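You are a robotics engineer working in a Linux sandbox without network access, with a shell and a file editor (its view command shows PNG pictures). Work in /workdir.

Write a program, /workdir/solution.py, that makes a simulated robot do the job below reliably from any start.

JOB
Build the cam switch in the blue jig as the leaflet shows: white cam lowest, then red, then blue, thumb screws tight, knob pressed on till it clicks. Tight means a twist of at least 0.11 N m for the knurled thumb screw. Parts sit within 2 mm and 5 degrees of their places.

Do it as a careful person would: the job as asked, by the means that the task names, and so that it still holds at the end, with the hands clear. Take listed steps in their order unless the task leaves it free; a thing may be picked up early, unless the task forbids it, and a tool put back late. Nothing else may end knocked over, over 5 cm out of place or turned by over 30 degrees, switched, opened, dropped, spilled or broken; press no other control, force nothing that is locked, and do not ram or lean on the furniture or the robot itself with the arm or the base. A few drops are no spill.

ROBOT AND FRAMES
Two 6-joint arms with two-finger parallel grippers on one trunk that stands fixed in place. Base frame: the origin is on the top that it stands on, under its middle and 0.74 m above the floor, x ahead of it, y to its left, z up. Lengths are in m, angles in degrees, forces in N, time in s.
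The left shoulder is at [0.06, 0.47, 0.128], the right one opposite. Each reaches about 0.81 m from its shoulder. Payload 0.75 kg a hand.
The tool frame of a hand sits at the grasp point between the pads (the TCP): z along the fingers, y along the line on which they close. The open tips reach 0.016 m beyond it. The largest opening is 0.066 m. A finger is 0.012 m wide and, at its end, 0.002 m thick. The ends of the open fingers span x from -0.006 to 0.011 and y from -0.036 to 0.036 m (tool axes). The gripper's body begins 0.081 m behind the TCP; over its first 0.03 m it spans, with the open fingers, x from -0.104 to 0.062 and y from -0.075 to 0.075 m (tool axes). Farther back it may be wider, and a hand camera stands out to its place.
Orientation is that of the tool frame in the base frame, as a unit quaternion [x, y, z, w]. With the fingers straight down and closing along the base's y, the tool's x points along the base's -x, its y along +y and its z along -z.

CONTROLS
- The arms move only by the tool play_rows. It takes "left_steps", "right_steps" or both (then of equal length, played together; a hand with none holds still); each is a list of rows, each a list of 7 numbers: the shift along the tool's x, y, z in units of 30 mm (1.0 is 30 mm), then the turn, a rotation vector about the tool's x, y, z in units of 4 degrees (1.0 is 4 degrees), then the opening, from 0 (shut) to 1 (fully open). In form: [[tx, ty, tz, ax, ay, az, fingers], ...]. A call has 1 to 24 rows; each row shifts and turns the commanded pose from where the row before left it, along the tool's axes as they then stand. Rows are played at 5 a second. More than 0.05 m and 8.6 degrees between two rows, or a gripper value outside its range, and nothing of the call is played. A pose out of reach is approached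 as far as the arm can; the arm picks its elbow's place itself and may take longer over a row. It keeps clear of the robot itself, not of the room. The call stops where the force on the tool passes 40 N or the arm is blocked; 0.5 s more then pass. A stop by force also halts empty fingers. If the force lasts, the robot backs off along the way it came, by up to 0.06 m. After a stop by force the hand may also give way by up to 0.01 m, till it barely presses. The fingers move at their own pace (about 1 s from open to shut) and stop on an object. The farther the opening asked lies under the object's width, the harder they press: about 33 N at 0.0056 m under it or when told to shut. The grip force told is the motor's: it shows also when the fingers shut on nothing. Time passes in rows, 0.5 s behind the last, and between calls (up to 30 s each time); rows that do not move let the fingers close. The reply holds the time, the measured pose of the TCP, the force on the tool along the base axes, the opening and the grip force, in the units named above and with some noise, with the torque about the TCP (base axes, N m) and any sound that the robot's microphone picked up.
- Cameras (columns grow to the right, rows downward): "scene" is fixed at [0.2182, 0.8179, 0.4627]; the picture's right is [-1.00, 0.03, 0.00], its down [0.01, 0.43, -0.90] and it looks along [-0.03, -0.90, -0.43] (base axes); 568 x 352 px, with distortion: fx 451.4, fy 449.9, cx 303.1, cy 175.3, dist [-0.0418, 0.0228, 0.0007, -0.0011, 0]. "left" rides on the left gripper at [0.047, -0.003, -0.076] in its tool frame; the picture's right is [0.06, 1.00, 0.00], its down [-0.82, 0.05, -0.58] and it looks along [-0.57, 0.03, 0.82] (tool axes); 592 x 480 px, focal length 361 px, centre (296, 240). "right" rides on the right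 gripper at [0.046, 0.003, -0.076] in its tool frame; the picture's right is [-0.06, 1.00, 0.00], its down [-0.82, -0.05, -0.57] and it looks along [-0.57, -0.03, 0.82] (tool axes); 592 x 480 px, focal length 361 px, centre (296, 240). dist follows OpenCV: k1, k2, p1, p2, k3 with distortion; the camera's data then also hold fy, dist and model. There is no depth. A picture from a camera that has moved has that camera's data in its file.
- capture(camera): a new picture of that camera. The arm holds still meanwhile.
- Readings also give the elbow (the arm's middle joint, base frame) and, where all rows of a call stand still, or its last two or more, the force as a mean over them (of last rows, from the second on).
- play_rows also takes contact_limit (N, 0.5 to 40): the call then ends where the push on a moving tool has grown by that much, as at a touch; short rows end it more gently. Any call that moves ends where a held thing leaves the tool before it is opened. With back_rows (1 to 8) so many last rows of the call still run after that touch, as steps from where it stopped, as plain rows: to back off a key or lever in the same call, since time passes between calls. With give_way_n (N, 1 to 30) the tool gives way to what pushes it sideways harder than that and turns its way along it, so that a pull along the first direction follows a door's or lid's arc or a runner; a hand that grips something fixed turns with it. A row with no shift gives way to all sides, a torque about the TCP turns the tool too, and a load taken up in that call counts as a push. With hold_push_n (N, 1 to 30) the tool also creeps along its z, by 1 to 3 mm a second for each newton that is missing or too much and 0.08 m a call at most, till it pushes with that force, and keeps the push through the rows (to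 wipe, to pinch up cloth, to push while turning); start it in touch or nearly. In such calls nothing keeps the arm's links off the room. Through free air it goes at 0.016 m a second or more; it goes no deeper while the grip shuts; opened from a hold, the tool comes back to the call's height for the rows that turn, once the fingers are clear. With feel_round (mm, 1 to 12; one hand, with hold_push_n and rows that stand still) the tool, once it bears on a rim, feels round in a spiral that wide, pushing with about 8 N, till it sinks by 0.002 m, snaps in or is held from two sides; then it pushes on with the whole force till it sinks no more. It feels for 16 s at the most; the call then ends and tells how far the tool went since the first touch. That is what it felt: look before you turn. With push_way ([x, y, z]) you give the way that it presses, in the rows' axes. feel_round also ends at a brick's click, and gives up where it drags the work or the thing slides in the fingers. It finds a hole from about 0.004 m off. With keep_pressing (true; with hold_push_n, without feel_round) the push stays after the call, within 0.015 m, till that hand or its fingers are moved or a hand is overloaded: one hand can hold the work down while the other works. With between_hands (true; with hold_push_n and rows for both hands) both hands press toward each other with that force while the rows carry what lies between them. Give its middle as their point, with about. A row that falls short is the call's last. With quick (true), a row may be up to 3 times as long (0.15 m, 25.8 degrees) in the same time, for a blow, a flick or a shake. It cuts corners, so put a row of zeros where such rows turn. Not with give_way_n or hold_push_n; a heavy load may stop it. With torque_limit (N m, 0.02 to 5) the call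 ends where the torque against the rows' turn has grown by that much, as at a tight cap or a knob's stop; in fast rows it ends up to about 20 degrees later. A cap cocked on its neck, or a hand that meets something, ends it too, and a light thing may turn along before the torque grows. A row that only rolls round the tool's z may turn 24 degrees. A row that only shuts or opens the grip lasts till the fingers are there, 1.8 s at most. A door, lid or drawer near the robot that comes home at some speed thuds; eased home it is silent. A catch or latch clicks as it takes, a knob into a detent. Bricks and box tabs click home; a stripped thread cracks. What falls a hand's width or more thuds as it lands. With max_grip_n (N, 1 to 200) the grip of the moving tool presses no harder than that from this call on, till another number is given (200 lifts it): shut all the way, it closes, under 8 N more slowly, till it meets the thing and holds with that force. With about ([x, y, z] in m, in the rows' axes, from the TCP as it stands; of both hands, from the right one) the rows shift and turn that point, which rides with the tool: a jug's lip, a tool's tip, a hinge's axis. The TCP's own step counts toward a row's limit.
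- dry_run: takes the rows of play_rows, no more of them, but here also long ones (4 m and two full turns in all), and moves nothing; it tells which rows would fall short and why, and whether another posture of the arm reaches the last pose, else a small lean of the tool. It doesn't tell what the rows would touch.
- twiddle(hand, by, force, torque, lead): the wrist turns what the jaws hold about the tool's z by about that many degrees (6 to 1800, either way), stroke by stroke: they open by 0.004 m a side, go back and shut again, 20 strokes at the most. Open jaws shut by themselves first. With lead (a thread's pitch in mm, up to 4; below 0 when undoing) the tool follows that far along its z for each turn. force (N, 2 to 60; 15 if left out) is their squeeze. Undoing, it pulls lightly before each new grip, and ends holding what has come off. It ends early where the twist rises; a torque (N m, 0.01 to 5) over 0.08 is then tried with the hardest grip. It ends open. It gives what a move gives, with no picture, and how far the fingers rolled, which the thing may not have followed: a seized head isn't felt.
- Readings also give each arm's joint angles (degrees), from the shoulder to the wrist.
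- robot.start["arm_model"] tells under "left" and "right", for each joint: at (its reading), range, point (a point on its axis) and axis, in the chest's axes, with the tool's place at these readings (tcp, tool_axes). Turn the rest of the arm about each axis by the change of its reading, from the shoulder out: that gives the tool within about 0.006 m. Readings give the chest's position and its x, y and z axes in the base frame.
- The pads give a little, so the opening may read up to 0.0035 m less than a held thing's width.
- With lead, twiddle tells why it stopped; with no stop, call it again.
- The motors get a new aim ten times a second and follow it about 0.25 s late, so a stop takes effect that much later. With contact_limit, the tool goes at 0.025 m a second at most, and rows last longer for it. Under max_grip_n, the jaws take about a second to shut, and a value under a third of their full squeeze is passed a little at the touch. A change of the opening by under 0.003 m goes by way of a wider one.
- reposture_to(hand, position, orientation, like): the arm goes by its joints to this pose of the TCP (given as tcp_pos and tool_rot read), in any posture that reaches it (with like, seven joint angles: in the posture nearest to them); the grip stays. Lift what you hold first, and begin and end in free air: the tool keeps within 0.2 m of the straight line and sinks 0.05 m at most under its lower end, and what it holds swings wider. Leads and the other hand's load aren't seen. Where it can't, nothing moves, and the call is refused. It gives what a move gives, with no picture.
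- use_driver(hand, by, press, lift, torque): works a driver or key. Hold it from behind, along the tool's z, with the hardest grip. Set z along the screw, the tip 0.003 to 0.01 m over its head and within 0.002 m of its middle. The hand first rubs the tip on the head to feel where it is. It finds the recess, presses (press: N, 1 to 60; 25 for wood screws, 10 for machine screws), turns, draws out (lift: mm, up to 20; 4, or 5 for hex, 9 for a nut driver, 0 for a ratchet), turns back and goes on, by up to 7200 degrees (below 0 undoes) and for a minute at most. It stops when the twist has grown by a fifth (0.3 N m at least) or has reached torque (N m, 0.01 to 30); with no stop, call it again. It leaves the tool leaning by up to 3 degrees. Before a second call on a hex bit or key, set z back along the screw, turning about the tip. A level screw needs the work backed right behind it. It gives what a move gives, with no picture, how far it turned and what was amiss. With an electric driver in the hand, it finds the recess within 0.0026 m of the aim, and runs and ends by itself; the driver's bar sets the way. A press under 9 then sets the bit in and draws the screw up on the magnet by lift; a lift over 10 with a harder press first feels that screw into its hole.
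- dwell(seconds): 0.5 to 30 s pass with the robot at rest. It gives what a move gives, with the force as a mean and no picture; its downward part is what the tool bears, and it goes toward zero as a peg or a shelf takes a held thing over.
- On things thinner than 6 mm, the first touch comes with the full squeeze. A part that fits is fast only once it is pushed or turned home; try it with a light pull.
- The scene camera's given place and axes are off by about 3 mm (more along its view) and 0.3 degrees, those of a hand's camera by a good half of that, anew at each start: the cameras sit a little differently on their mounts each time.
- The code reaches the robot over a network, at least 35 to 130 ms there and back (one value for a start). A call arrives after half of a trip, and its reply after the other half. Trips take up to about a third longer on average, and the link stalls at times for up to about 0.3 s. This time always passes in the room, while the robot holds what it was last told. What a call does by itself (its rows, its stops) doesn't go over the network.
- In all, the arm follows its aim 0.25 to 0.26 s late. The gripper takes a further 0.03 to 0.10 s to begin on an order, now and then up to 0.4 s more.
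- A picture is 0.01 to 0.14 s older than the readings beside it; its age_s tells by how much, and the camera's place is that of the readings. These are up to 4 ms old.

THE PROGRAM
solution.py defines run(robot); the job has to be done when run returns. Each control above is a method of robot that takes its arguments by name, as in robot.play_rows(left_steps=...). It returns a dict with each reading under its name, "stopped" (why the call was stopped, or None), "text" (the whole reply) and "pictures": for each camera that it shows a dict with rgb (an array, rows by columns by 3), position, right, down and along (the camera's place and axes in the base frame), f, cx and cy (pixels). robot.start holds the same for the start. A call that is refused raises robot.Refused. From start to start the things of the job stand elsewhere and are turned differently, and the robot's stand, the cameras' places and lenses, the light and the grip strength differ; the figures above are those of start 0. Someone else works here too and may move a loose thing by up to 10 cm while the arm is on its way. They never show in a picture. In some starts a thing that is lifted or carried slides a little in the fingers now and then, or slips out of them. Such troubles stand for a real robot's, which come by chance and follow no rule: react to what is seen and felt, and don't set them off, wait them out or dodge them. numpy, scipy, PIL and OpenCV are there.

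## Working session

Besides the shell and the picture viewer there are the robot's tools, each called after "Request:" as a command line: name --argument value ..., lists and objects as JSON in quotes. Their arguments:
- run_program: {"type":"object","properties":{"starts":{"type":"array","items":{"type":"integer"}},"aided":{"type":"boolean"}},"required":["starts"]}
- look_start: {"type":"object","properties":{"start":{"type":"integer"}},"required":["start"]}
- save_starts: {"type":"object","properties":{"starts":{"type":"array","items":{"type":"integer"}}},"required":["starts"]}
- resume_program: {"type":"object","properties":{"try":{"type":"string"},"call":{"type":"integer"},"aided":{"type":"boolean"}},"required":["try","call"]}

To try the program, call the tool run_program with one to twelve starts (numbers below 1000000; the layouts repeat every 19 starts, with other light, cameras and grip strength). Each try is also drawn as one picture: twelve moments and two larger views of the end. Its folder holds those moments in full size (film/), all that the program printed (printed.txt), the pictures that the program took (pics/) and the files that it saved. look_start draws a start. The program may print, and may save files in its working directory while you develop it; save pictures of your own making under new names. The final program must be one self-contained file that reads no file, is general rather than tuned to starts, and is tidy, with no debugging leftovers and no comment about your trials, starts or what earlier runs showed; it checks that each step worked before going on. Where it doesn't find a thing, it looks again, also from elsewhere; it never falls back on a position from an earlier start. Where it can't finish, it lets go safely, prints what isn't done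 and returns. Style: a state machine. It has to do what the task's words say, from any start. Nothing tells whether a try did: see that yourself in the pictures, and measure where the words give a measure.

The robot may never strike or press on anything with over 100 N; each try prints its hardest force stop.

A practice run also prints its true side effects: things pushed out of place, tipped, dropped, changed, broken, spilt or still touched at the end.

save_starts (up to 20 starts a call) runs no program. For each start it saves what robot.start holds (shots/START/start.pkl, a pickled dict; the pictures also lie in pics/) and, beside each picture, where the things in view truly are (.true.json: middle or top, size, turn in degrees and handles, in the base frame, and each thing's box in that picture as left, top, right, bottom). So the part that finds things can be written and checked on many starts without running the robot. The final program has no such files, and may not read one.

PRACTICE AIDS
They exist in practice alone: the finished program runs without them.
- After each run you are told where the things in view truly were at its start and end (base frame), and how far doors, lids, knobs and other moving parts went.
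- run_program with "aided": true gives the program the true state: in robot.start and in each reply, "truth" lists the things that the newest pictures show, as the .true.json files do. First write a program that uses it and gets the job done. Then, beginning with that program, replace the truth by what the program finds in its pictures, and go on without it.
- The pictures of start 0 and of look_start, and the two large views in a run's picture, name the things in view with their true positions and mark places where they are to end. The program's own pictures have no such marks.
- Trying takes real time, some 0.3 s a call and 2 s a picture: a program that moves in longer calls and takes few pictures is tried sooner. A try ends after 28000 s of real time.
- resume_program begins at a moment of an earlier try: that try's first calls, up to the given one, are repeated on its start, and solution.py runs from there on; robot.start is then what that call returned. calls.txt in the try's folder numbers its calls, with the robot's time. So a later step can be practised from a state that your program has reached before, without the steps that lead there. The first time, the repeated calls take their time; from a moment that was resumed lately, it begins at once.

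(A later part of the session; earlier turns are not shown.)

```bash
cd /workdir && cat src/arm.py src/bench.py
```

```text
# ---------------------------------------------------------------- moving an arm

FULL_OPENING, TIP = 66.0, 17.0


class Link:
    """The robot, with its latest readings."""

    def __init__(self, robot):
        self.robot, self.reading = robot, robot.start

    def call(self, name, **arguments):
        reply = getattr(self.robot, name)(**arguments)
        if 'left_tcp_pos' in reply:
            self.reading = reply
        return reply


class Arm:
    """One arm, steered by its joints so that their friction can be allowed for."""
    SAG = np.radians([0, 0.55, 0.25, 0, 0, 0])
    STICK = np.radians([0.2, 0.6, 0.35, 0.2, 0.25, 0.25])

    def __init__(self, link, hand):
        self.link, self.hand, self.side = link, hand, 1 if hand == 'left' else -1
        self.model = ArmModel(self.side)
        self.lags = np.array([self.SAG - self.STICK, self.SAG + self.STICK])
        self.aim, self.sure_of_aim, self.grip = self.told_tool(), False, FULL_OPENING
        self.mount = self.measure_mount(Picture(link.reading['pictures'][hand]))

    def reading(self, name):
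        return self.link.reading[f'{self.hand}_{name}']

    def told_tool(self):
        return pose(1000 * np.array(self.reading('tcp_pos')), Rotation.from_quat(self.reading('tool_rot')).as_matrix())

    def opening(self):
        return 1000 * self.reading('gripper_width')

    def joints(self):
        """The joint readings, sharpened by the finer reading of the tool's pose."""
        signs = np.array([-self.side, 1, 1, -self.side, 1, -self.side])
        joints = np.radians(self.reading('joint angles'))[[0, 1, 3, 4, 5, 6]] * signs
        told = self.told_tool()
        tool, points, axes = links(self.model.shoulder, joints)
        rows = np.vstack([np.cross(axes, tool[:3, 3] - points).T / 0.06, axes.T / 8e-4, np.eye(6) / 7e-4])
        misses = np.r_[(told - tool)[:3, 3] / 0.06, vector_of(told[:3, :3] @ tool[:3, :3].T) / 8e-4, np.zeros(6)]
        return joints + np.linalg.lstsq(rows, misses, rcond=None)[0]

    def tool(self):
        return self.model.tool(self.joints())

    def measure_mount(self, picture):
        """The camera's pose in the tool's frame, from where the fingers show in its picture."""
        fingers, guess = [(Fingers(self.opening()), np.eye(4))], inverse(picture.told) @ self.told_tool()
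        start = slide(picture, fingers, guess, 20)[1]
        fit = fit_edges(picture, fingers, guess, np.array([1.2, 1.2, 2.2, 0.002, 0.002, 0.002]), (), (12, 8, 4, 2), start)
        note('mount', self.hand, fit.score, gap(guess, fit.place))  #dev
        return inverse(fit.place if fit.score > 0.6 else guess)

    def look(self):
        data = self.link.call('capture', camera=self.hand)['pictures'][self.hand]
        view = View(data, self.model, self.joints(), self.mount, self.opening())
        note_view(self, view)  #dev
        return view

    def regain_aim(self):
        """Makes the commanded pose known again, after a call that moved it by itself."""
        self.aim = self.told_tool()
        self.link.call('reposture_to', hand=self.hand, position=self.reading('tcp_pos'), orientation=self.reading('tool_rot'))
        self.sure_of_aim = True

    def rows(self, aims):
        rows, last = [], self.aim
        for aim in aims:
            step = gap(last, aim)
            rows.append([*map(float, np.r_[step[:3] / 30, np.degrees(step[3:]) / 4]), float(self.grip / FULL_OPENING)])
            last = aim
        return rows

    def aims(self, commands, pace):
        """Commanded poses through these joint angles, at most pace mm apart."""
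        aims, last = [], self.aim
        for command in commands:
            aim = links(self.model.shoulder, command)[0]
            step = gap(last, aim)
            count = int(max(np.linalg.norm(step[:3]) / pace, np.degrees(np.linalg.norm(step[3:])) / 8.3)) + 1
            aims += [nudged(last, step * k / count) for k in range(1, count)] + [aim]
            last = aim
        return aims

    def play(self, aims, **options):
        """Plays commanded poses; tells whether they were all reached."""
        for first in range(0, len(aims), 24):
            part = aims[first:first + 24]
            reply = self.link.call('play_rows', **{f'{self.hand}_steps': self.rows(part)}, **options)
            self.aim = part[-1]
            if reply['stopped'] or any('reach' in key for key in reply):
                note('stopped', reply['stopped'], [reply[key] for key in reply if 'reach' in key])  #dev
                self.aim, self.sure_of_aim = self.told_tool(), False
                return False
        return True

    def command_for(self, joints, way):
        """The command that leaves each joint at its angle, when it comes from that way or stands still."""
        return joints - np.where(way > 0, self.lags[0], np.where(way < 0, self.lags[1], self.lags.mean(0)))

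    def follow(self, path, pace=40, rest=0):
        """Runs through joint angles in free air, and notes how far the joints trailed."""
        commands, ways, last = [], np.zeros(6), self.joints()
        for joints in path:
            moved = np.abs(joints - last) > self.STICK / 3
            ways, last = np.where(moved, np.sign(joints - last), ways), np.where(moved, joints, last)
            commands.append(self.command_for(joints, ways))
        before = self.joints()
        aims = self.aims(commands, pace)
        if not self.play(aims + aims[-1:] * rest):
            return False
        joints = self.joints()
        note('lag', self.hand, before, path[-1], commands[-1], joints, ways)  #dev
        for k in np.flatnonzero((ways != 0) & (np.abs(joints - before) > 2 * self.STICK) & self.sure_of_aim):
            lag = self.lags[int(ways[k] < 0)]
            lag[k] += 0.2 * np.clip(joints[k] - commands[-1][k] - lag[k], -self.STICK[k], self.STICK[k])
        return True

    def line(self, goal, spacing=15):
        """Joint angles along the straight line to a pose, or None where it leaves the arm's reach."""
        start = self.tool()
        step = gap(start, goal)
        count = int(np.linalg.norm(step[:3]) / spacing) + 1
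        path = [self.model.joints(nudged(start, step * k / count)) for k in range(1, count + 1)]
        return None if any(joints is None for joints in path) else path

    def move(self, goal, pace=20, rest=0):
        path = self.line(goal, pace - 3)
        return path is not None and self.follow(path, pace, rest)

    def can_reach(self, joints):
        """Asks the robot whether its own body or its joints keep the tool from these angles."""
        start = self.joints()
        commands = [start + (joints - start) * share for share in (0.5, 1)]
        reply = self.link.call('dry_run', **{f'{self.hand}_steps': self.rows([links(self.model.shoulder, c)[0] for c in commands])})
        note('dry', reply['text'])  #dev
        return True

        self.grip = min(opening, FULL_OPENING)
        return self.play([self.aim])

    def lowered(self, joints, height, held=np.eye(4)):
        """The joint angles with the shoulder alone turned till the held thing is at this height."""
        joints = joints.copy()
        for _ in range(3):
            tool, points, axes = self.model.links(joints)
            point = (tool @ held)[:3, 3]
            joints[1] += (height - point[2]) / np.cross(axes[1], point - points[1])[2]
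        return joints

    def poise(self, goal, held, height):
        """Takes the held thing to this height over its goal, on the arc that the shoulder sweeps."""
        joints = self.model.joints(goal @ inverse(held))
        return joints is not None and self.move(self.model.tool(self.lowered(joints, goal[2, 3] + height, held)), 10, 1)

    def miss(self, goal, held):
        """How the held thing would lie off its goal if the shoulder lowered it there, and how joints change that."""
        tool, points, axes = self.model.links(self.lowered(self.joints(), goal[2, 3], held))
        thing = tool @ held
        miss = np.r_[(goal - thing)[:3, 3], vector_of(goal[:3, :3] @ thing[:3, :3].T)]
        return miss, np.vstack([np.cross(axes, thing[:3, 3] - points).T, axes.T])

    def settle(self, goal, held=np.eye(4), within=0.5, turn=0.5, lean=0.8, tries=8):
        """Brings the held thing onto the arc along which the shoulder lowers it to its goal; tells what is left."""
        pushed = np.zeros(6)
        for attempt in range(tries + 1):
            miss, jacobian = self.miss(goal, held)
            note('settle', self.hand, attempt, miss)  #dev
            off, leaning = np.linalg.norm(miss[:2]), np.degrees(np.linalg.norm(miss[3:5]))
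            if attempt == tries or (off < within and np.degrees(abs(miss[5])) < turn and leaning < 1.3 * lean):
                return off
            change = np.zeros(6)
            change[[1, 3, 4, 5]] = np.linalg.solve(jacobian[np.ix_([0, 1, 2, 5], [1, 3, 4, 5])], miss[[0, 1, 2, 5]])
            if np.degrees(np.linalg.norm((miss - jacobian @ change)[3:5])) > lean:
                change = np.linalg.solve(jacobian, miss)
            needed = np.abs(change) * np.linalg.norm(jacobian[:3], axis=0) > 0.55 * within
            needed[1], needed[5] = False, np.degrees(abs(change[5])) > 0.7 * turn
            joints, ways = self.joints(), np.sign(change) * needed
            target = self.lowered(joints + change * needed, (self.tool() @ held)[2, 3], held)
            target[1], ways[1] = (target[1], np.sign(target[1] - joints[1])) if abs(target[1] - joints[1]) > 0.004 else (joints[1], 0)
            again = (ways != 0) & (ways == np.sign(pushed))
            extra = np.where(again, np.abs(pushed) * 0.5 + 0.0005, 0) * ways
            command = self.command_for(target, ways) + extra
            if not self.play(self.aims([command], 10)):
                return off
            note('step', self.hand, joints, target, command, self.joints(), ways)  #dev
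            left = target - self.joints()
            pushed = np.where(left * ways > 0.5 * np.abs(change), np.minimum(np.abs(left) + np.abs(extra), self.STICK) * ways, 0)

    def sink(self, start, height, held=np.eye(4), arc=6, pace=4):
        """Lowers the held thing from these angles to a height: by the shoulder for arc mm, then straight down."""
        level = (self.model.tool(start) @ held)[2, 3]
        bent = self.lowered(start, max(height, level - arc), held)
        tool = self.model.tool(bent)
        joints = self.model.joints(pose((0, 0, height - (tool @ held)[2, 3])) @ tool)
        ways = np.sign(joints - bent) * (np.abs(joints - bent) > self.STICK / 2)
        ways[1] = 1
        commands = [self.command_for(joints, ways)]
        if (self.tool() @ held)[2, 3] > level - arc + 2 > height + 2:
            commands.insert(0, self.command_for(bent, np.eye(6)[1]))
        done = self.play(self.aims(commands, pace))
        note('sink', self.hand, height, (self.tool() @ held)[:3, 3], self.reading('wrist_force'))  #dev
        return done

# ---------------------------------------------------------------- what is known of the workbench

Step = namedtuple('Step', 'name seat mouth')
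STEPS = [Step('foot', (0, 0, 16), 6)]
for base, cam_name in ((34, 'white cam'), (52, 'red cam'), (70, 'blue cam')):
    STEPS += [Step('deck', (0, 0, base), 10.3), Step('bridge', (21, 0, base + 3.2), 14.8),
              Step('bridge', (-21, 0, base + 3.2), 14.8), Step(cam_name, (0, 0, base + 3), 15)]
STEPS += [Step('housing', (0, 0, 88), 10.3), Step('star wheel', (0, 0, 91), 11), Step('plate', (0, 0, 102), 28.3),
          Step('screw', (21, 21, 25), 86), Step('screw', (-21, -21, 25), 86),
          Step('dial ring', (0, 0, 111), 19.3), Step('knob', (0, 0, 120.2), 10)]
HALF_TURN = upright((0, 0, 0), np.pi)


class Thing:
    """A loose part: its pose, and how much the pictures speak for each name."""

    def __init__(self, name, place):
        self.name, self.pose, self.votes = name, place, {}

    def vote(self, name, place, weight):
        self.votes[name] = self.votes.get(name, 0) + weight
        self.name = max(self.votes, key=self.votes.get)
        if name == self.name:
            self.pose = place


def keyed(view, name, fit):
    """Turns a fit by half a turn if its cut corner shows at the other end."""
    members = [(SHAPES[name], np.eye(4))]
    scores = [fit_edges(view, members, place, np.full(6, 1e-4), (), (2,)).score for place in (fit.place, fit.place @ HALF_TURN)]
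    note('keyed', name, scores)  #dev
    if scores[1] > scores[0]:
        return fit_edges(view, members, fit.place @ HALF_TURN, LOOSE, (), (3, 2))
    return fit


class Bench:
    """The jig with what is built in it, and the loose parts round it."""

    def __init__(self, models):
        self.calibration, self.ground = Calibration(models), Ground()
        self.things, self.built = [], []

    @property
    def jig(self):
        return self.calibration.jig

    def members(self):
        return [(SHAPES['jig'], np.eye(4))] + [(SHAPES[name], place) for name, place in self.built]

    def named(self, name):
        """The likeliest things of a name, no more than are still loose."""
        found = sorted((thing for thing in self.things if thing.name == name), key=lambda thing: -thing.votes[name])
        return found[:sum(step.name == name for step in STEPS[len(self.built):]) or 1]

    def obstacles(self, without=None):
        placed = [(thing.name, thing.pose) for thing in self.things if thing is not without]
        if self.jig is not None:
            placed += [('jig', self.jig)] + [(name, self.jig @ place) for name, place in self.built]
        return MAST + [obstacle for name, place in placed for obstacle in obstacles_of(name, place)]

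    def find_jig(self, views):
        """Finds the jig in any of these views, and lets those that agree with the best one teach the arms."""
        found = [(merit, view, keyed(view, 'jig', fit)) for view in views
                 for _, fit, merit in search(view, ['jig'], LOOSE, np.zeros_like(view.free))]
        for _, view, fit in sorted(found, key=lambda entry: -entry[0]):
            off = np.zeros(6) if self.jig is None else gap(self.jig, view.camera() @ fit.place)
            if np.linalg.norm(off[:3]) < 50 and np.linalg.norm(off[3:]) < 0.25:
                self.calibration.learn(view, fit, True)
        self.calibration.solve(4)

    def find_stack(self, view, blockers=(), radius=8, least=0.5):
        """The jig's pose in the camera's frame, from its edges and those of the parts in it, or None."""
        members, guess = self.members(), view.place(self.jig)
        start = slide(view, members, guess, int(radius * view.focal / np.linalg.norm(guess[:3, 3])), blockers)[1]
        fits = [fit_edges(view, members, guess, np.array([5, 5, 3, 0.015, 0.015, 0.03]), blockers, (6, 3, 2), place)
                for place in (start, guess)]
        fit = max(fits, key=lambda fit: fit.score)
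        note_fit(view, 'stack', members, fit, blockers, gap(guess, fit.place))  #dev
        if fit.score < least or fit.count < 120:
            return None
        self.calibration.learn(view, fit, True)
        self.calibration.solve(1)
        return fit.place

    def take_in(self, view, spread=LYING):
        """Brings the list of loose things up to date with a view; returns those it showed, with their fits."""
        blockers = [(shape, view.place(self.jig @ place)) for shape, place in self.members()]
        blockers += [(SHAPES['screw'], view.place(thing.pose)) for thing in self.things if thing.name == 'screw']
        taken = np.zeros_like(view.free)
        for shape, place in blockers:
            taken |= view.silhouette(shape, place, 3)
        found = search(view, [name for name in LARGE if name != 'jig'], spread, taken, blockers)
        for name, fit, _ in found:
            self.calibration.learn(view, fit)
        self.calibration.solve(1)
        blockers += [(SHAPES[name], fit.place) for name, fit, _ in found]
        found += search(view, [name for name in KINDS if name not in LARGE], LYING, taken, blockers)
        shown = {}
        for name, fit, merit in found:
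            fit = keyed(view, name, fit) if name == 'foot' else fit
            note_fit(view, name, [(SHAPES[name], np.eye(4))], fit, blockers[:0], merit)  #dev
            place = view.camera() @ fit.place
            near = [thing for thing in self.things if thing.name != 'screw' and thing not in shown
                    and np.linalg.norm((thing.pose - place)[:2, 3]) < 16]
            if not near:
                self.things.append(Thing(name, place))
            thing = near[0] if near else self.things[-1]
            thing.vote(name, levelled(place), merit)
            if thing.name == name:
                shown[thing] = fit
        self.things = [thing for thing in self.things if thing in shown or not self.is_gone(view, thing)]
        self.ground.add(view, taken)
        return shown

    @staticmethod
    def is_gone(view, thing):
        """Whether a view shows bare table where a thing was."""
        place = view.place(thing.pose)
        body = view.silhouette(SHAPES[thing.name], place, 3)
        if thing.name == 'screw' or body.sum() < 150 or not view.shows(view.project(carry(place, SHAPES[thing.name].points))).all():
            return False
        return view.colours['table'][body].mean() > 0.93

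    def add_screws(self):
        """Both screws stand in the holder, which is bolted down."""
        for holder in self.named('holder'):
            for side in SIDES:
                self.things.append(Thing('screw', holder.pose))
                self.things[-1].vote('screw', holder.pose @ pose((24 * side, 0, 3)), 1)
```

```bash
cd /workdir && cat src/geom.py src/kin.py src/model.py src/track.py
```

```text
import math
from collections import namedtuple
from itertools import product

import cv2
import numpy as np
from scipy.spatial.transform import Rotation

# ---------------------------------------------------------------- poses (mm, 4 x 4)


def pose(position=(0, 0, 0), rotation=None):
    matrix = np.eye(4)
    matrix[:3, 3] = position
    if rotation is not None:
        matrix[:3, :3] = rotation
    return matrix


def rotation_of(vector):
    x, y, z = map(float, vector)
    angle = math.sqrt(x * x + y * y + z * z) + 1e-30
    cross = np.array([[0, -z, y], [z, 0, -x], [-y, x, 0]]) / angle
    return np.eye(3) + math.sin(angle) * cross + (1 - math.cos(angle)) * cross @ cross


def vector_of(rotation):
    return Rotation.from_matrix(rotation).as_rotvec()


def upright(position, yaw=0.0):
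    return pose(position, rotation_of((0, 0, yaw)))


def inverse(matrix):
    back = matrix[:3, :3].T
    return pose(-back @ matrix[:3, 3], back)


def carry(matrix, points):
    return np.asarray(points, float) @ matrix[:3, :3].T + matrix[:3, 3]


def nudged(matrix, step):
    """The pose shifted and turned along its own axes."""
    return matrix @ pose(step[:3], rotation_of(step[3:]))


def gap(start, end):
    """The shift and turn from one pose to another, along the first one's axes."""
    between = inverse(start) @ end
    return np.r_[between[:3, 3], vector_of(between[:3, :3])]


def yaw_of(matrix):
    return np.arctan2(matrix[1, 0], matrix[0, 0])


def levelled(matrix, height=0.0):
    return upright((matrix[0, 3], matrix[1, 3], height), yaw_of(matrix))


def wrap(angle, period=2 * np.pi):
    return (angle + period / 2) % period - period / 2


def unit(vectors):
    return vectors / np.maximum(np.linalg.norm(vectors, axis=-1, keepdims=True), 1e-12)


# ---------------------------------------------------------------- shapes


def box(half_x, half_y, cut=0.0):
    """A rectangle's outline; its corners may be cut, each by its own length."""
    corners = []
    for k, (sx, sy) in enumerate(((1, 1), (-1, 1), (-1, -1), (1, -1))):
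        length = np.broadcast_to(cut, 4)[k]
        ends = [(sx * half_x, sy * (half_y - length)), (sx * (half_x - length), sy * half_y)]
        corners += ends[::sx * sy] if length else ends[:1]
    return np.array(corners, float)


def oval(a, b=None, turn=0.0):
    angles = np.arange(24) * np.pi / 12
    points = np.c_[a * np.cos(angles), (b or a) * np.sin(angles)]
    return points @ rotation_of((0, 0, np.radians(turn)))[:2, :2].T


class Block:
    """An outline swept through levels of (height, inset): a solid, a hole or, with one level, a mark."""

    def __init__(self, outline, levels, at=(0, 0), hole=False, faint=(), core=None):
        along = unit(np.roll(outline, -1, 0) - outline)
        inward = np.c_[-along[:, 1], along[:, 0]]
        before = np.roll(inward, 1, 0)
        mitre = (inward + before) / (1 + (inward * before).sum(1))[:, None]
        self.rings = np.array([np.c_[outline + at + inset * mitre, np.full(len(outline), z)] for z, inset in levels])
        self.hole, self.faint, self.round = hole, faint, len(outline) >= 24
        rise = self.rings[1:] - self.rings[:-1]
        self.normals = unit(np.cross(np.c_[along, np.zeros(len(along))], rise))
        self.core = core

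    def edges(self):
        """Rows of start, end, the two faces' normals, and whether it shows only as an outline."""
        up = np.tile([0.0, 0.0, 1.0], (self.rings.shape[1], 1))
        walls = list(-self.normals if self.hole else self.normals)
        faces = [up] + walls + [up] if self.hole or not walls else [-up] + walls + [up]
        rows = []
        for k, ring in enumerate(self.rings):
            if k not in self.faint:
                rows.append(np.c_[ring, np.roll(ring, -1, 0), faces[k], faces[k + 1], np.zeros(len(ring))])
        for k, wall in enumerate(walls):
            if self.rings[k + 1, 0, 2] - self.rings[k, 0, 2] > 2.5 and not (self.hole and self.round):
                rows.append(np.c_[self.rings[k], self.rings[k + 1], wall, np.roll(wall, 1, 0),
                                  np.full(len(wall), self.round)])
        return np.vstack(rows) if rows else np.zeros((0, 13))

    def volumes(self):
        """Convex pieces, each as the planes that bound it."""
        if self.core is not None:
            return self.core.volumes()

        def piece(first, last):
            normals = self.normals[first:last].reshape(-1, 3)
            offsets = (normals * self.rings[first:last].reshape(-1, 3)).sum(1)
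            caps = [[0, 0, -1, -self.rings[first, 0, 2]], [0, 0, 1, self.rings[last, 0, 2]]]
            return np.vstack([np.c_[normals, offsets], caps])

        count = len(self.normals)
        return [piece(k, k + 1) for k in range(count)] if self.hole else [piece(0, count)][:count]


def passage(planes, origins, rays, margin):
    """Where along each ray a convex piece begins and ends."""
    slope = planes[:, :3] @ rays.T + 1e-11
    cut = (planes[:, 3:] + margin - planes[:, :3] @ origins.T) / slope
    return np.where(slope < 0, cut, 0.0).max(0), np.where(slope > 0, cut, 1.0).min(0)


class Shape:
    """A part's blocks, with points along its edges."""

    def __init__(self, blocks, spacing=1.5, counts=None):
        self.solids = [v for b in blocks if not b.hole for v in b.volumes()]
        self.holes = [v for b in blocks if b.hole for v in b.volumes()]
        corners = np.vstack([b.rings.reshape(-1, 3) for b in blocks])
        self.low, self.high = corners.min(0), corners.max(0)
        self.bounds = np.c_[np.vstack([np.eye(3), -np.eye(3)]), np.r_[self.high, -self.low]]
        edges = np.vstack([b.edges() for b in blocks])
        lengths = np.linalg.norm(edges[:, 3:6] - edges[:, :3], axis=1)
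        self.counts = np.maximum(1, np.round(lengths / spacing)).astype(int) if counts is None else counts
        share = np.concatenate([(np.arange(n) + 0.5) / n for n in self.counts])[:, None]
        rows = np.repeat(edges, self.counts, 0)
        self.points = rows[:, :3] * (1 - share) + rows[:, 3:6] * share
        self.tangents = unit(rows[:, 3:6] - rows[:, :3])
        self.weights = np.repeat(np.minimum(1, lengths / self.counts / spacing), self.counts)
        self.faces = rows[:, 6:12].reshape(-1, 2, 3)
        self.limb = rows[:, 12] > 0

    def hides(self, points, eye):
        """Which points it hides from the eye (both in its own frame)."""
        hidden = np.zeros(len(points), bool)
        begin, end = passage(self.bounds, points, eye - points, 0.0)
        near = np.flatnonzero(begin < end)
        if not len(near):
            return hidden
        origins, rays = points[near], eye - points[near]
        voids = [passage(planes, origins, rays, 0.08) for planes in self.holes]
        for planes in self.solids:
            begin, end = passage(planes, origins, rays, -0.04)
            for _ in range(3):
                for first, last in voids:
                    begin = np.where((first <= begin) & (last > begin), last, begin)
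            hidden[near[begin < end]] = True
        return hidden

    def facing(self, eye):
        """The numbers of the edge points that show toward the eye."""
        cosines = np.einsum('nkj,nj->nk', self.faces, unit(eye - self.points))
        front = np.flatnonzero(np.where(self.limb, cosines.prod(1) < 0, cosines.max(1) > 0.03))
        return front[~self.hides(self.points[front], eye)]

# ---------------------------------------------------------------- arm geometry

UPPER_ARM, UPPER_ARM_BEND, FOREARM, HAND = 305.85, np.arctan2(59.55, 300), 300.0, 199.8
JOINT_LOW = np.radians([-172, -100, 14, -172, 8, -172])
JOINT_HIGH = np.radians([172, 68, 175, 172, 123, 172])
X, Y, Z = np.eye(3)


def hanging(position, heading):
    """The tool with its fingers down and its camera looking toward the heading."""
    return pose(position, rotation_of(Z * heading) @ np.diag([-1.0, 1.0, -1.0]))


def links(shoulder, joints):
    """The tool's pose, and each joint's point and axis."""
    waist = rotation_of(Z * joints[0])
    elbow = shoulder + waist @ rotation_of(Y * (joints[1] + UPPER_ARM_BEND)) @ Z * UPPER_ARM
    forearm = waist @ rotation_of(Y * (joints[1] + joints[2]))
    wrist = elbow + forearm @ Z * FOREARM
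    rolled = forearm @ rotation_of(Z * joints[3])
    tool = rolled @ rotation_of(Y * joints[4]) @ rotation_of(Z * joints[5])
    points = np.array([shoulder, shoulder, elbow, wrist, wrist, wrist])
    axes = np.array([Z, waist @ Y, waist @ Y, forearm @ Z, rolled @ Y, tool @ Z])
    return pose(wrist + tool @ Z * HAND, tool), points, axes


def joints_for(shoulder, tool):
    """The joint angles that give this pose with the elbow up, or None beyond the arm's length."""
    wrist = tool[:3, 3] - tool[:3, 2] * HAND - shoulder
    cosine = (wrist @ wrist - UPPER_ARM ** 2 - FOREARM ** 2) / (2 * UPPER_ARM * FOREARM)
    if abs(cosine) > 1:
        return None
    bend = np.arccos(cosine)
    waist = np.arctan2(wrist[1], wrist[0])
    lean = np.arctan2(np.hypot(*wrist[:2]), wrist[2]) - np.arctan2(FOREARM * np.sin(bend), UPPER_ARM + FOREARM * cosine)
    rest = (rotation_of(Z * waist) @ rotation_of(Y * (lean + bend))).T @ tool[:3, :3]
    return np.array([waist, lean - UPPER_ARM_BEND, bend + UPPER_ARM_BEND, np.arctan2(rest[1, 2], rest[0, 2]),
                     np.arccos(np.clip(rest[2, 2], -1, 1)), np.arctan2(rest[2, 1], -rest[2, 0])])


class ArmModel:
    """Where a tool truly is for its joint readings: joint offsets, sag and a shift of the shoulder."""
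    SPREAD = np.r_[np.radians([1, 0.6, 0.6, 2.2, 1.5, 2.5, 0.3, 0.5, 0.3, 0.6]), 2, 2, 2]

    def __init__(self, side):
        self.shoulder = np.array([60.0, 470.0 * side, 128.0])
        self.errors = np.zeros(13)

    def moments(self, joints):
        """How hard gravity turns each joint, on a scale of about one."""
        tool, points, axes = links(self.shoulder, joints)
        turning = (np.cross(points[3] + 100 * tool[:3, 2] - points, -Z) * axes).sum(1)
        return turning[1:5] / (300, 300, 100, 100)

    def bend(self, moments):
        return self.errors[:6] + np.r_[0, self.errors[6:10] * moments, 0]

    def links(self, joints, moments=None):
        moments = self.moments(joints) if moments is None else moments
        return links(self.shoulder + self.errors[10:], joints + self.bend(moments))

    def tool(self, joints):
        return self.links(joints)[0]

    def joints(self, tool):
        """The readings at which the tool truly has this pose, or None out of reach."""
        joints = bent = joints_for(self.shoulder + self.errors[10:], tool)
        if bent is None:
            return None
        for _ in range(3):
            joints = bent - self.bend(self.moments(joints))
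        return joints if np.all((joints > JOINT_LOW) & (joints < JOINT_HIGH)) else None


class Calibration:
    """Fits both arms' errors so that what they saw lies flat on the table and the jig stays in one place."""
    PLAY = np.radians([0.05, 0.05, 0.05, 0.2, 0.15, 0.2])
    SLACK = np.diag([0.2, 0.2, 0.3, 0.002, 0.002, 0.002]) ** 2

    def __init__(self, models):
        self.models, self.sightings, self.jig = models, [], None

    def learn(self, view, fit, is_jig=False):
        seen, moments = view.mount @ fit.place, view.model.moments(view.joints)
        self.sightings.append((view.model, view.joints, moments, seen, 4 * np.linalg.inv(fit.information), is_jig))
        if is_jig and self.jig is None:
            self.jig = levelled(view.camera() @ fit.place)

    def solve(self, rounds=2):
        for _ in range(rounds):
            normal = np.diag(np.r_[np.tile(1 / ArmModel.SPREAD ** 2, 2), 1e-6, 1e-6, 1e-2])
            pull = -normal @ np.r_[self.models[0].errors, self.models[1].errors, 0, 0, 0]
            for model, joints, moments, seen, covariance, is_jig in self.sightings:
                tool, points, axes = model.links(joints, moments)
                found = tool @ seen
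                rest = self.jig if is_jig else levelled(found)
                back = rest[:3, :3].T
                twists = np.vstack([back @ np.cross(axes, found[:3, 3] - points).T, back @ axes.T])
                jacobian, first = np.zeros((6, 29)), 13 * self.models.index(model)
                jacobian[:, first:first + 13] = np.c_[twists, twists[:, 1:5] * moments, np.vstack([back, 0 * back])]
                jacobian[:, 26:] = -np.eye(6)[:, [0, 1, 5]]
                rows = slice(0, 6) if is_jig else slice(2, 5)
                noise = covariance + twists * self.PLAY ** 2 @ twists.T + self.SLACK
                miss, jacobian, weight = gap(rest, found)[rows], jacobian[rows], np.linalg.inv(noise[rows, rows])
                weight /= np.sqrt(1 + miss @ weight @ miss / 9)
                normal += jacobian.T @ weight @ jacobian
                pull -= jacobian.T @ weight @ miss
            step = np.linalg.solve(normal, pull)
            for k, model in enumerate(self.models):
                model.errors += step[13 * k:13 * k + 13]
            if self.jig is not None:
                self.jig = nudged(self.jig, [step[26], step[27], 0, 0, 0, step[28]])

# ---------------------------------------------------------------- pictures

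MARGIN = 80


class Picture:
    """One camera picture; poses given to it are in the camera's frame."""

    def __init__(self, data):
        self.rgb = np.ascontiguousarray(data['rgb'][..., :3])
        self.tone = cv2.GaussianBlur(self.rgb.astype(np.float32), (0, 0), 0.5)
        self.focal = float(data['f'])
        self.centre = np.array([data['cx'], data['cy']], float) - 0.5
        self.size = np.array(self.rgb.shape[1::-1])
        axes = np.array([data['right'], data['down'], data['along']], float).T
        self.told = pose(1000 * np.array(data['position'], float), Rotation.from_matrix(axes).as_matrix())
        self.free = np.ones(self.rgb.shape[:2], bool)

    def project(self, points):
        return self.centre + self.focal * points[..., :2] / np.maximum(points[..., 2:], 1.0)

    def rays(self, pixels):
        flat = (np.asarray(pixels, float) - self.centre) / self.focal
        return np.concatenate([flat, np.ones(flat.shape[:-1] + (1,))], -1)

    def shows(self, pixels, border=3):
        inside = ((pixels >= border) & (pixels < self.size - border - 1)).all(-1)
        index = np.clip(np.round(pixels), 0, self.size - 1).astype(int)
        return inside & self.free[index[..., 1], index[..., 0]]

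    def sample(self, image, pixels):
        grid = np.ascontiguousarray(pixels.reshape(len(pixels), -1, 2), np.float32)
        values = cv2.remap(image, grid, None, cv2.INTER_LINEAR, borderMode=cv2.BORDER_REPLICATE)
        return values.reshape(pixels.shape[:-1] + image.shape[2:])

    def crossings(self, pixels, normals, reach):
        """Offsets and strengths of the changes of colour along each normal."""
        steps = np.arange(-reach - 1.5, reach + 1.6, 0.5)
        sideways = normals[:, ::-1] * (-1, 1)
        grid = (pixels[:, None, None] + steps[:, None, None] * normals[:, None, None]
                + np.array([-1.2, 0, 1.2])[:, None] * sideways[:, None, None])
        profile = self.sample(self.tone, grid).mean(2)
        slope = np.sqrt(((profile[:, 3:] - profile[:, :-3]) ** 2).mean(2)) / 1.5
        left, middle, right = slope[:, :-2], slope[:, 1:-1], slope[:, 2:]
        gain = 8 / np.sqrt(profile[:, 2:-3].mean(2) + 8)
        peak = (middle >= left) & (middle > right) & (middle * gain > 1.5)
        offsets = steps[1:-4] + 0.75 + 0.25 * (left - right) / np.minimum(left - 2 * middle + right, -1e-6) * peak
        strengths = np.where(peak, middle * gain, 0.0)
        best = np.argsort(-strengths, 1)[:, :4]
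        return np.take_along_axis(offsets, best, 1), np.take_along_axis(strengths, best, 1)


def visible_edges(picture, members, place, blockers=()):
    """Points, tangents and weights of the edges in view of a group of (shape, pose in the group)."""
    found = []
    placed = [(shape, place @ own) for shape, own in members]
    for (shape, own), (_, seen) in zip(members, placed):
        index = shape.facing(inverse(seen)[:3, 3])
        points = carry(seen, shape.points[index])
        keep = picture.shows(picture.project(points)) & (points[:, 2] > 10)
        index, points = index[keep], points[keep]
        for other, there in placed + list(blockers):
            if there is not seen and len(index):
                back = inverse(there)
                keep = ~other.hides(carry(back, points), back[:3, 3])
                index, points = index[keep], points[keep]
        found.append(np.c_[carry(own, shape.points[index]), shape.tangents[index] @ own[:3, :3].T,
                           shape.weights[index]])
    found = np.vstack(found)
    return found[:, :3], found[:, 3:6], found[:, 6]


def edge_normals(picture, place, points, tangents):
    pixels = picture.project(carry(place, points))
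    along = picture.project(carry(place, points + 0.1 * tangents)) - pixels
    return pixels, unit(along)[:, ::-1] * (-1, 1)


def edge_jacobian(picture, place, points, normals):
    """How far each edge point moves along its normal for a nudge of the pose."""
    seen = carry(place, points)
    depth = seen[:, 2:]
    pull = np.c_[normals, -(normals * seen[:, :2]).sum(1, keepdims=True) / depth] * picture.focal / depth
    pull = pull @ place[:3, :3]
    return np.c_[pull, np.cross(points, pull)]


class Fit:
    """A pose found in a picture, how sure it is, and the share of the expected edges that were there."""

    def __init__(self, place, information, score, count):
        self.place, self.information, self.score, self.count = place, information, score, count


def fit_edges(picture, members, guess, spread, blockers=(), reaches=(8, 4, 2), start=None):
    """Moves a guessed pose till the group's edges lie on the picture's; spread is how far it may be off."""
    prior = np.diag(1 / np.square(spread)) if np.ndim(spread) == 1 else spread
    place, information, score = guess if start is None else start, prior, 0.0
    for stage, reach in enumerate(reaches):
        if stage in (0, len(reaches) - 1):
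            points, tangents, weights = visible_edges(picture, members, place, blockers)
        if len(points) < 8:
            return Fit(place, prior, 0.0, 0)
        pixels, normals = edge_normals(picture, place, points, tangents)
        offsets, strengths = picture.crossings(pixels, normals, reach)
        clear = strengths / (strengths + 6)
        for width in np.geomspace(reach / 1.5, max(0.5, reach / 4), 5):
            moved = ((picture.project(carry(place, points)) - pixels) * normals).sum(1)
            misses = offsets - moved[:, None]
            liking = clear * np.exp(-0.5 * (misses / width) ** 2)
            total = liking.sum(1)
            miss = (liking * misses).sum(1) / (total + 1e-9)
            trust = weights * total / (total + 0.15) / max(1.0, width) ** 2
            jacobian = edge_jacobian(picture, place, points, normals)
            information = jacobian.T @ (jacobian * trust[:, None]) + prior
            place = nudged(place, np.linalg.solve(information, jacobian.T @ (trust * miss) - prior @ gap(guess, place)))
        hit = (np.minimum(1, strengths / 5) * np.exp(-0.5 * (misses / 0.8) ** 2)).max(1)
        score = float(hit @ weights / weights.sum())
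    return Fit(place, information, score, float(weights.sum()))


def slopes_of(picture):
    """For eight directions, how sharply the colour changes along it, near each pixel."""
    if not hasattr(picture, 'slopes'):
        dx = cv2.Sobel(picture.tone, cv2.CV_32F, 1, 0, scale=1 / 8)
        dy = cv2.Sobel(picture.tone, cv2.CV_32F, 0, 1, scale=1 / 8)
        xx, xy, yy = (dx * dx).mean(2), (dx * dy).mean(2), (dy * dy).mean(2)
        size, direction = np.sqrt(xx + yy), 0.5 * np.arctan2(2 * xy, xx - yy)
        size = np.clip((size * 8 / np.sqrt(picture.tone.mean(2) + 8) - 1) / 5, 0, 1) * picture.free
        picture.sharp = size
        layers = [np.square(np.square(np.square(np.cos(direction - k * np.pi / 8)))) * size for k in range(8)]
        layers = [cv2.GaussianBlur(cv2.dilate(layer.astype(np.float32), np.ones((3, 3))), (0, 0), 0.8) for layer in layers]
        picture.slopes = np.pad(layers, ((0, 0), (MARGIN, MARGIN), (MARGIN, MARGIN)))
    return picture.slopes


def slide(picture, members, place, radius, blockers=()):
    """The best shift of a group's edges across the picture: its score and the pose turned about the camera."""
    points, tangents, weights = visible_edges(picture, members, place, blockers)
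    if len(points) < 8:
        return 0.0, place
    some = slice(None, None, max(1, len(points) // 150))
    pixels, normals = edge_normals(picture, place, points[some], tangents[some])
    bins = np.round(np.arctan2(normals[:, 1], normals[:, 0]) * 8 / np.pi).astype(int) % 8
    slopes, radius = slopes_of(picture), min(radius, MARGIN)
    votes = np.zeros((2 * radius + 1, 2 * radius + 1), np.float32)
    for (u, v), k, weight in zip(np.round(pixels).astype(int) + MARGIN - radius, bins, weights[some]):
        votes += weight * slopes[k, v:v + 2 * radius + 1, u:u + 2 * radius + 1]
    shift = np.array(np.unravel_index(votes.argmax(), votes.shape))[::-1] - radius
    before, after = unit(picture.rays([pixels.mean(0), pixels.mean(0) + shift]))
    return votes.max() / weights[some].sum(), pose(rotation=rotation_of(np.cross(before, after))) @ place
```

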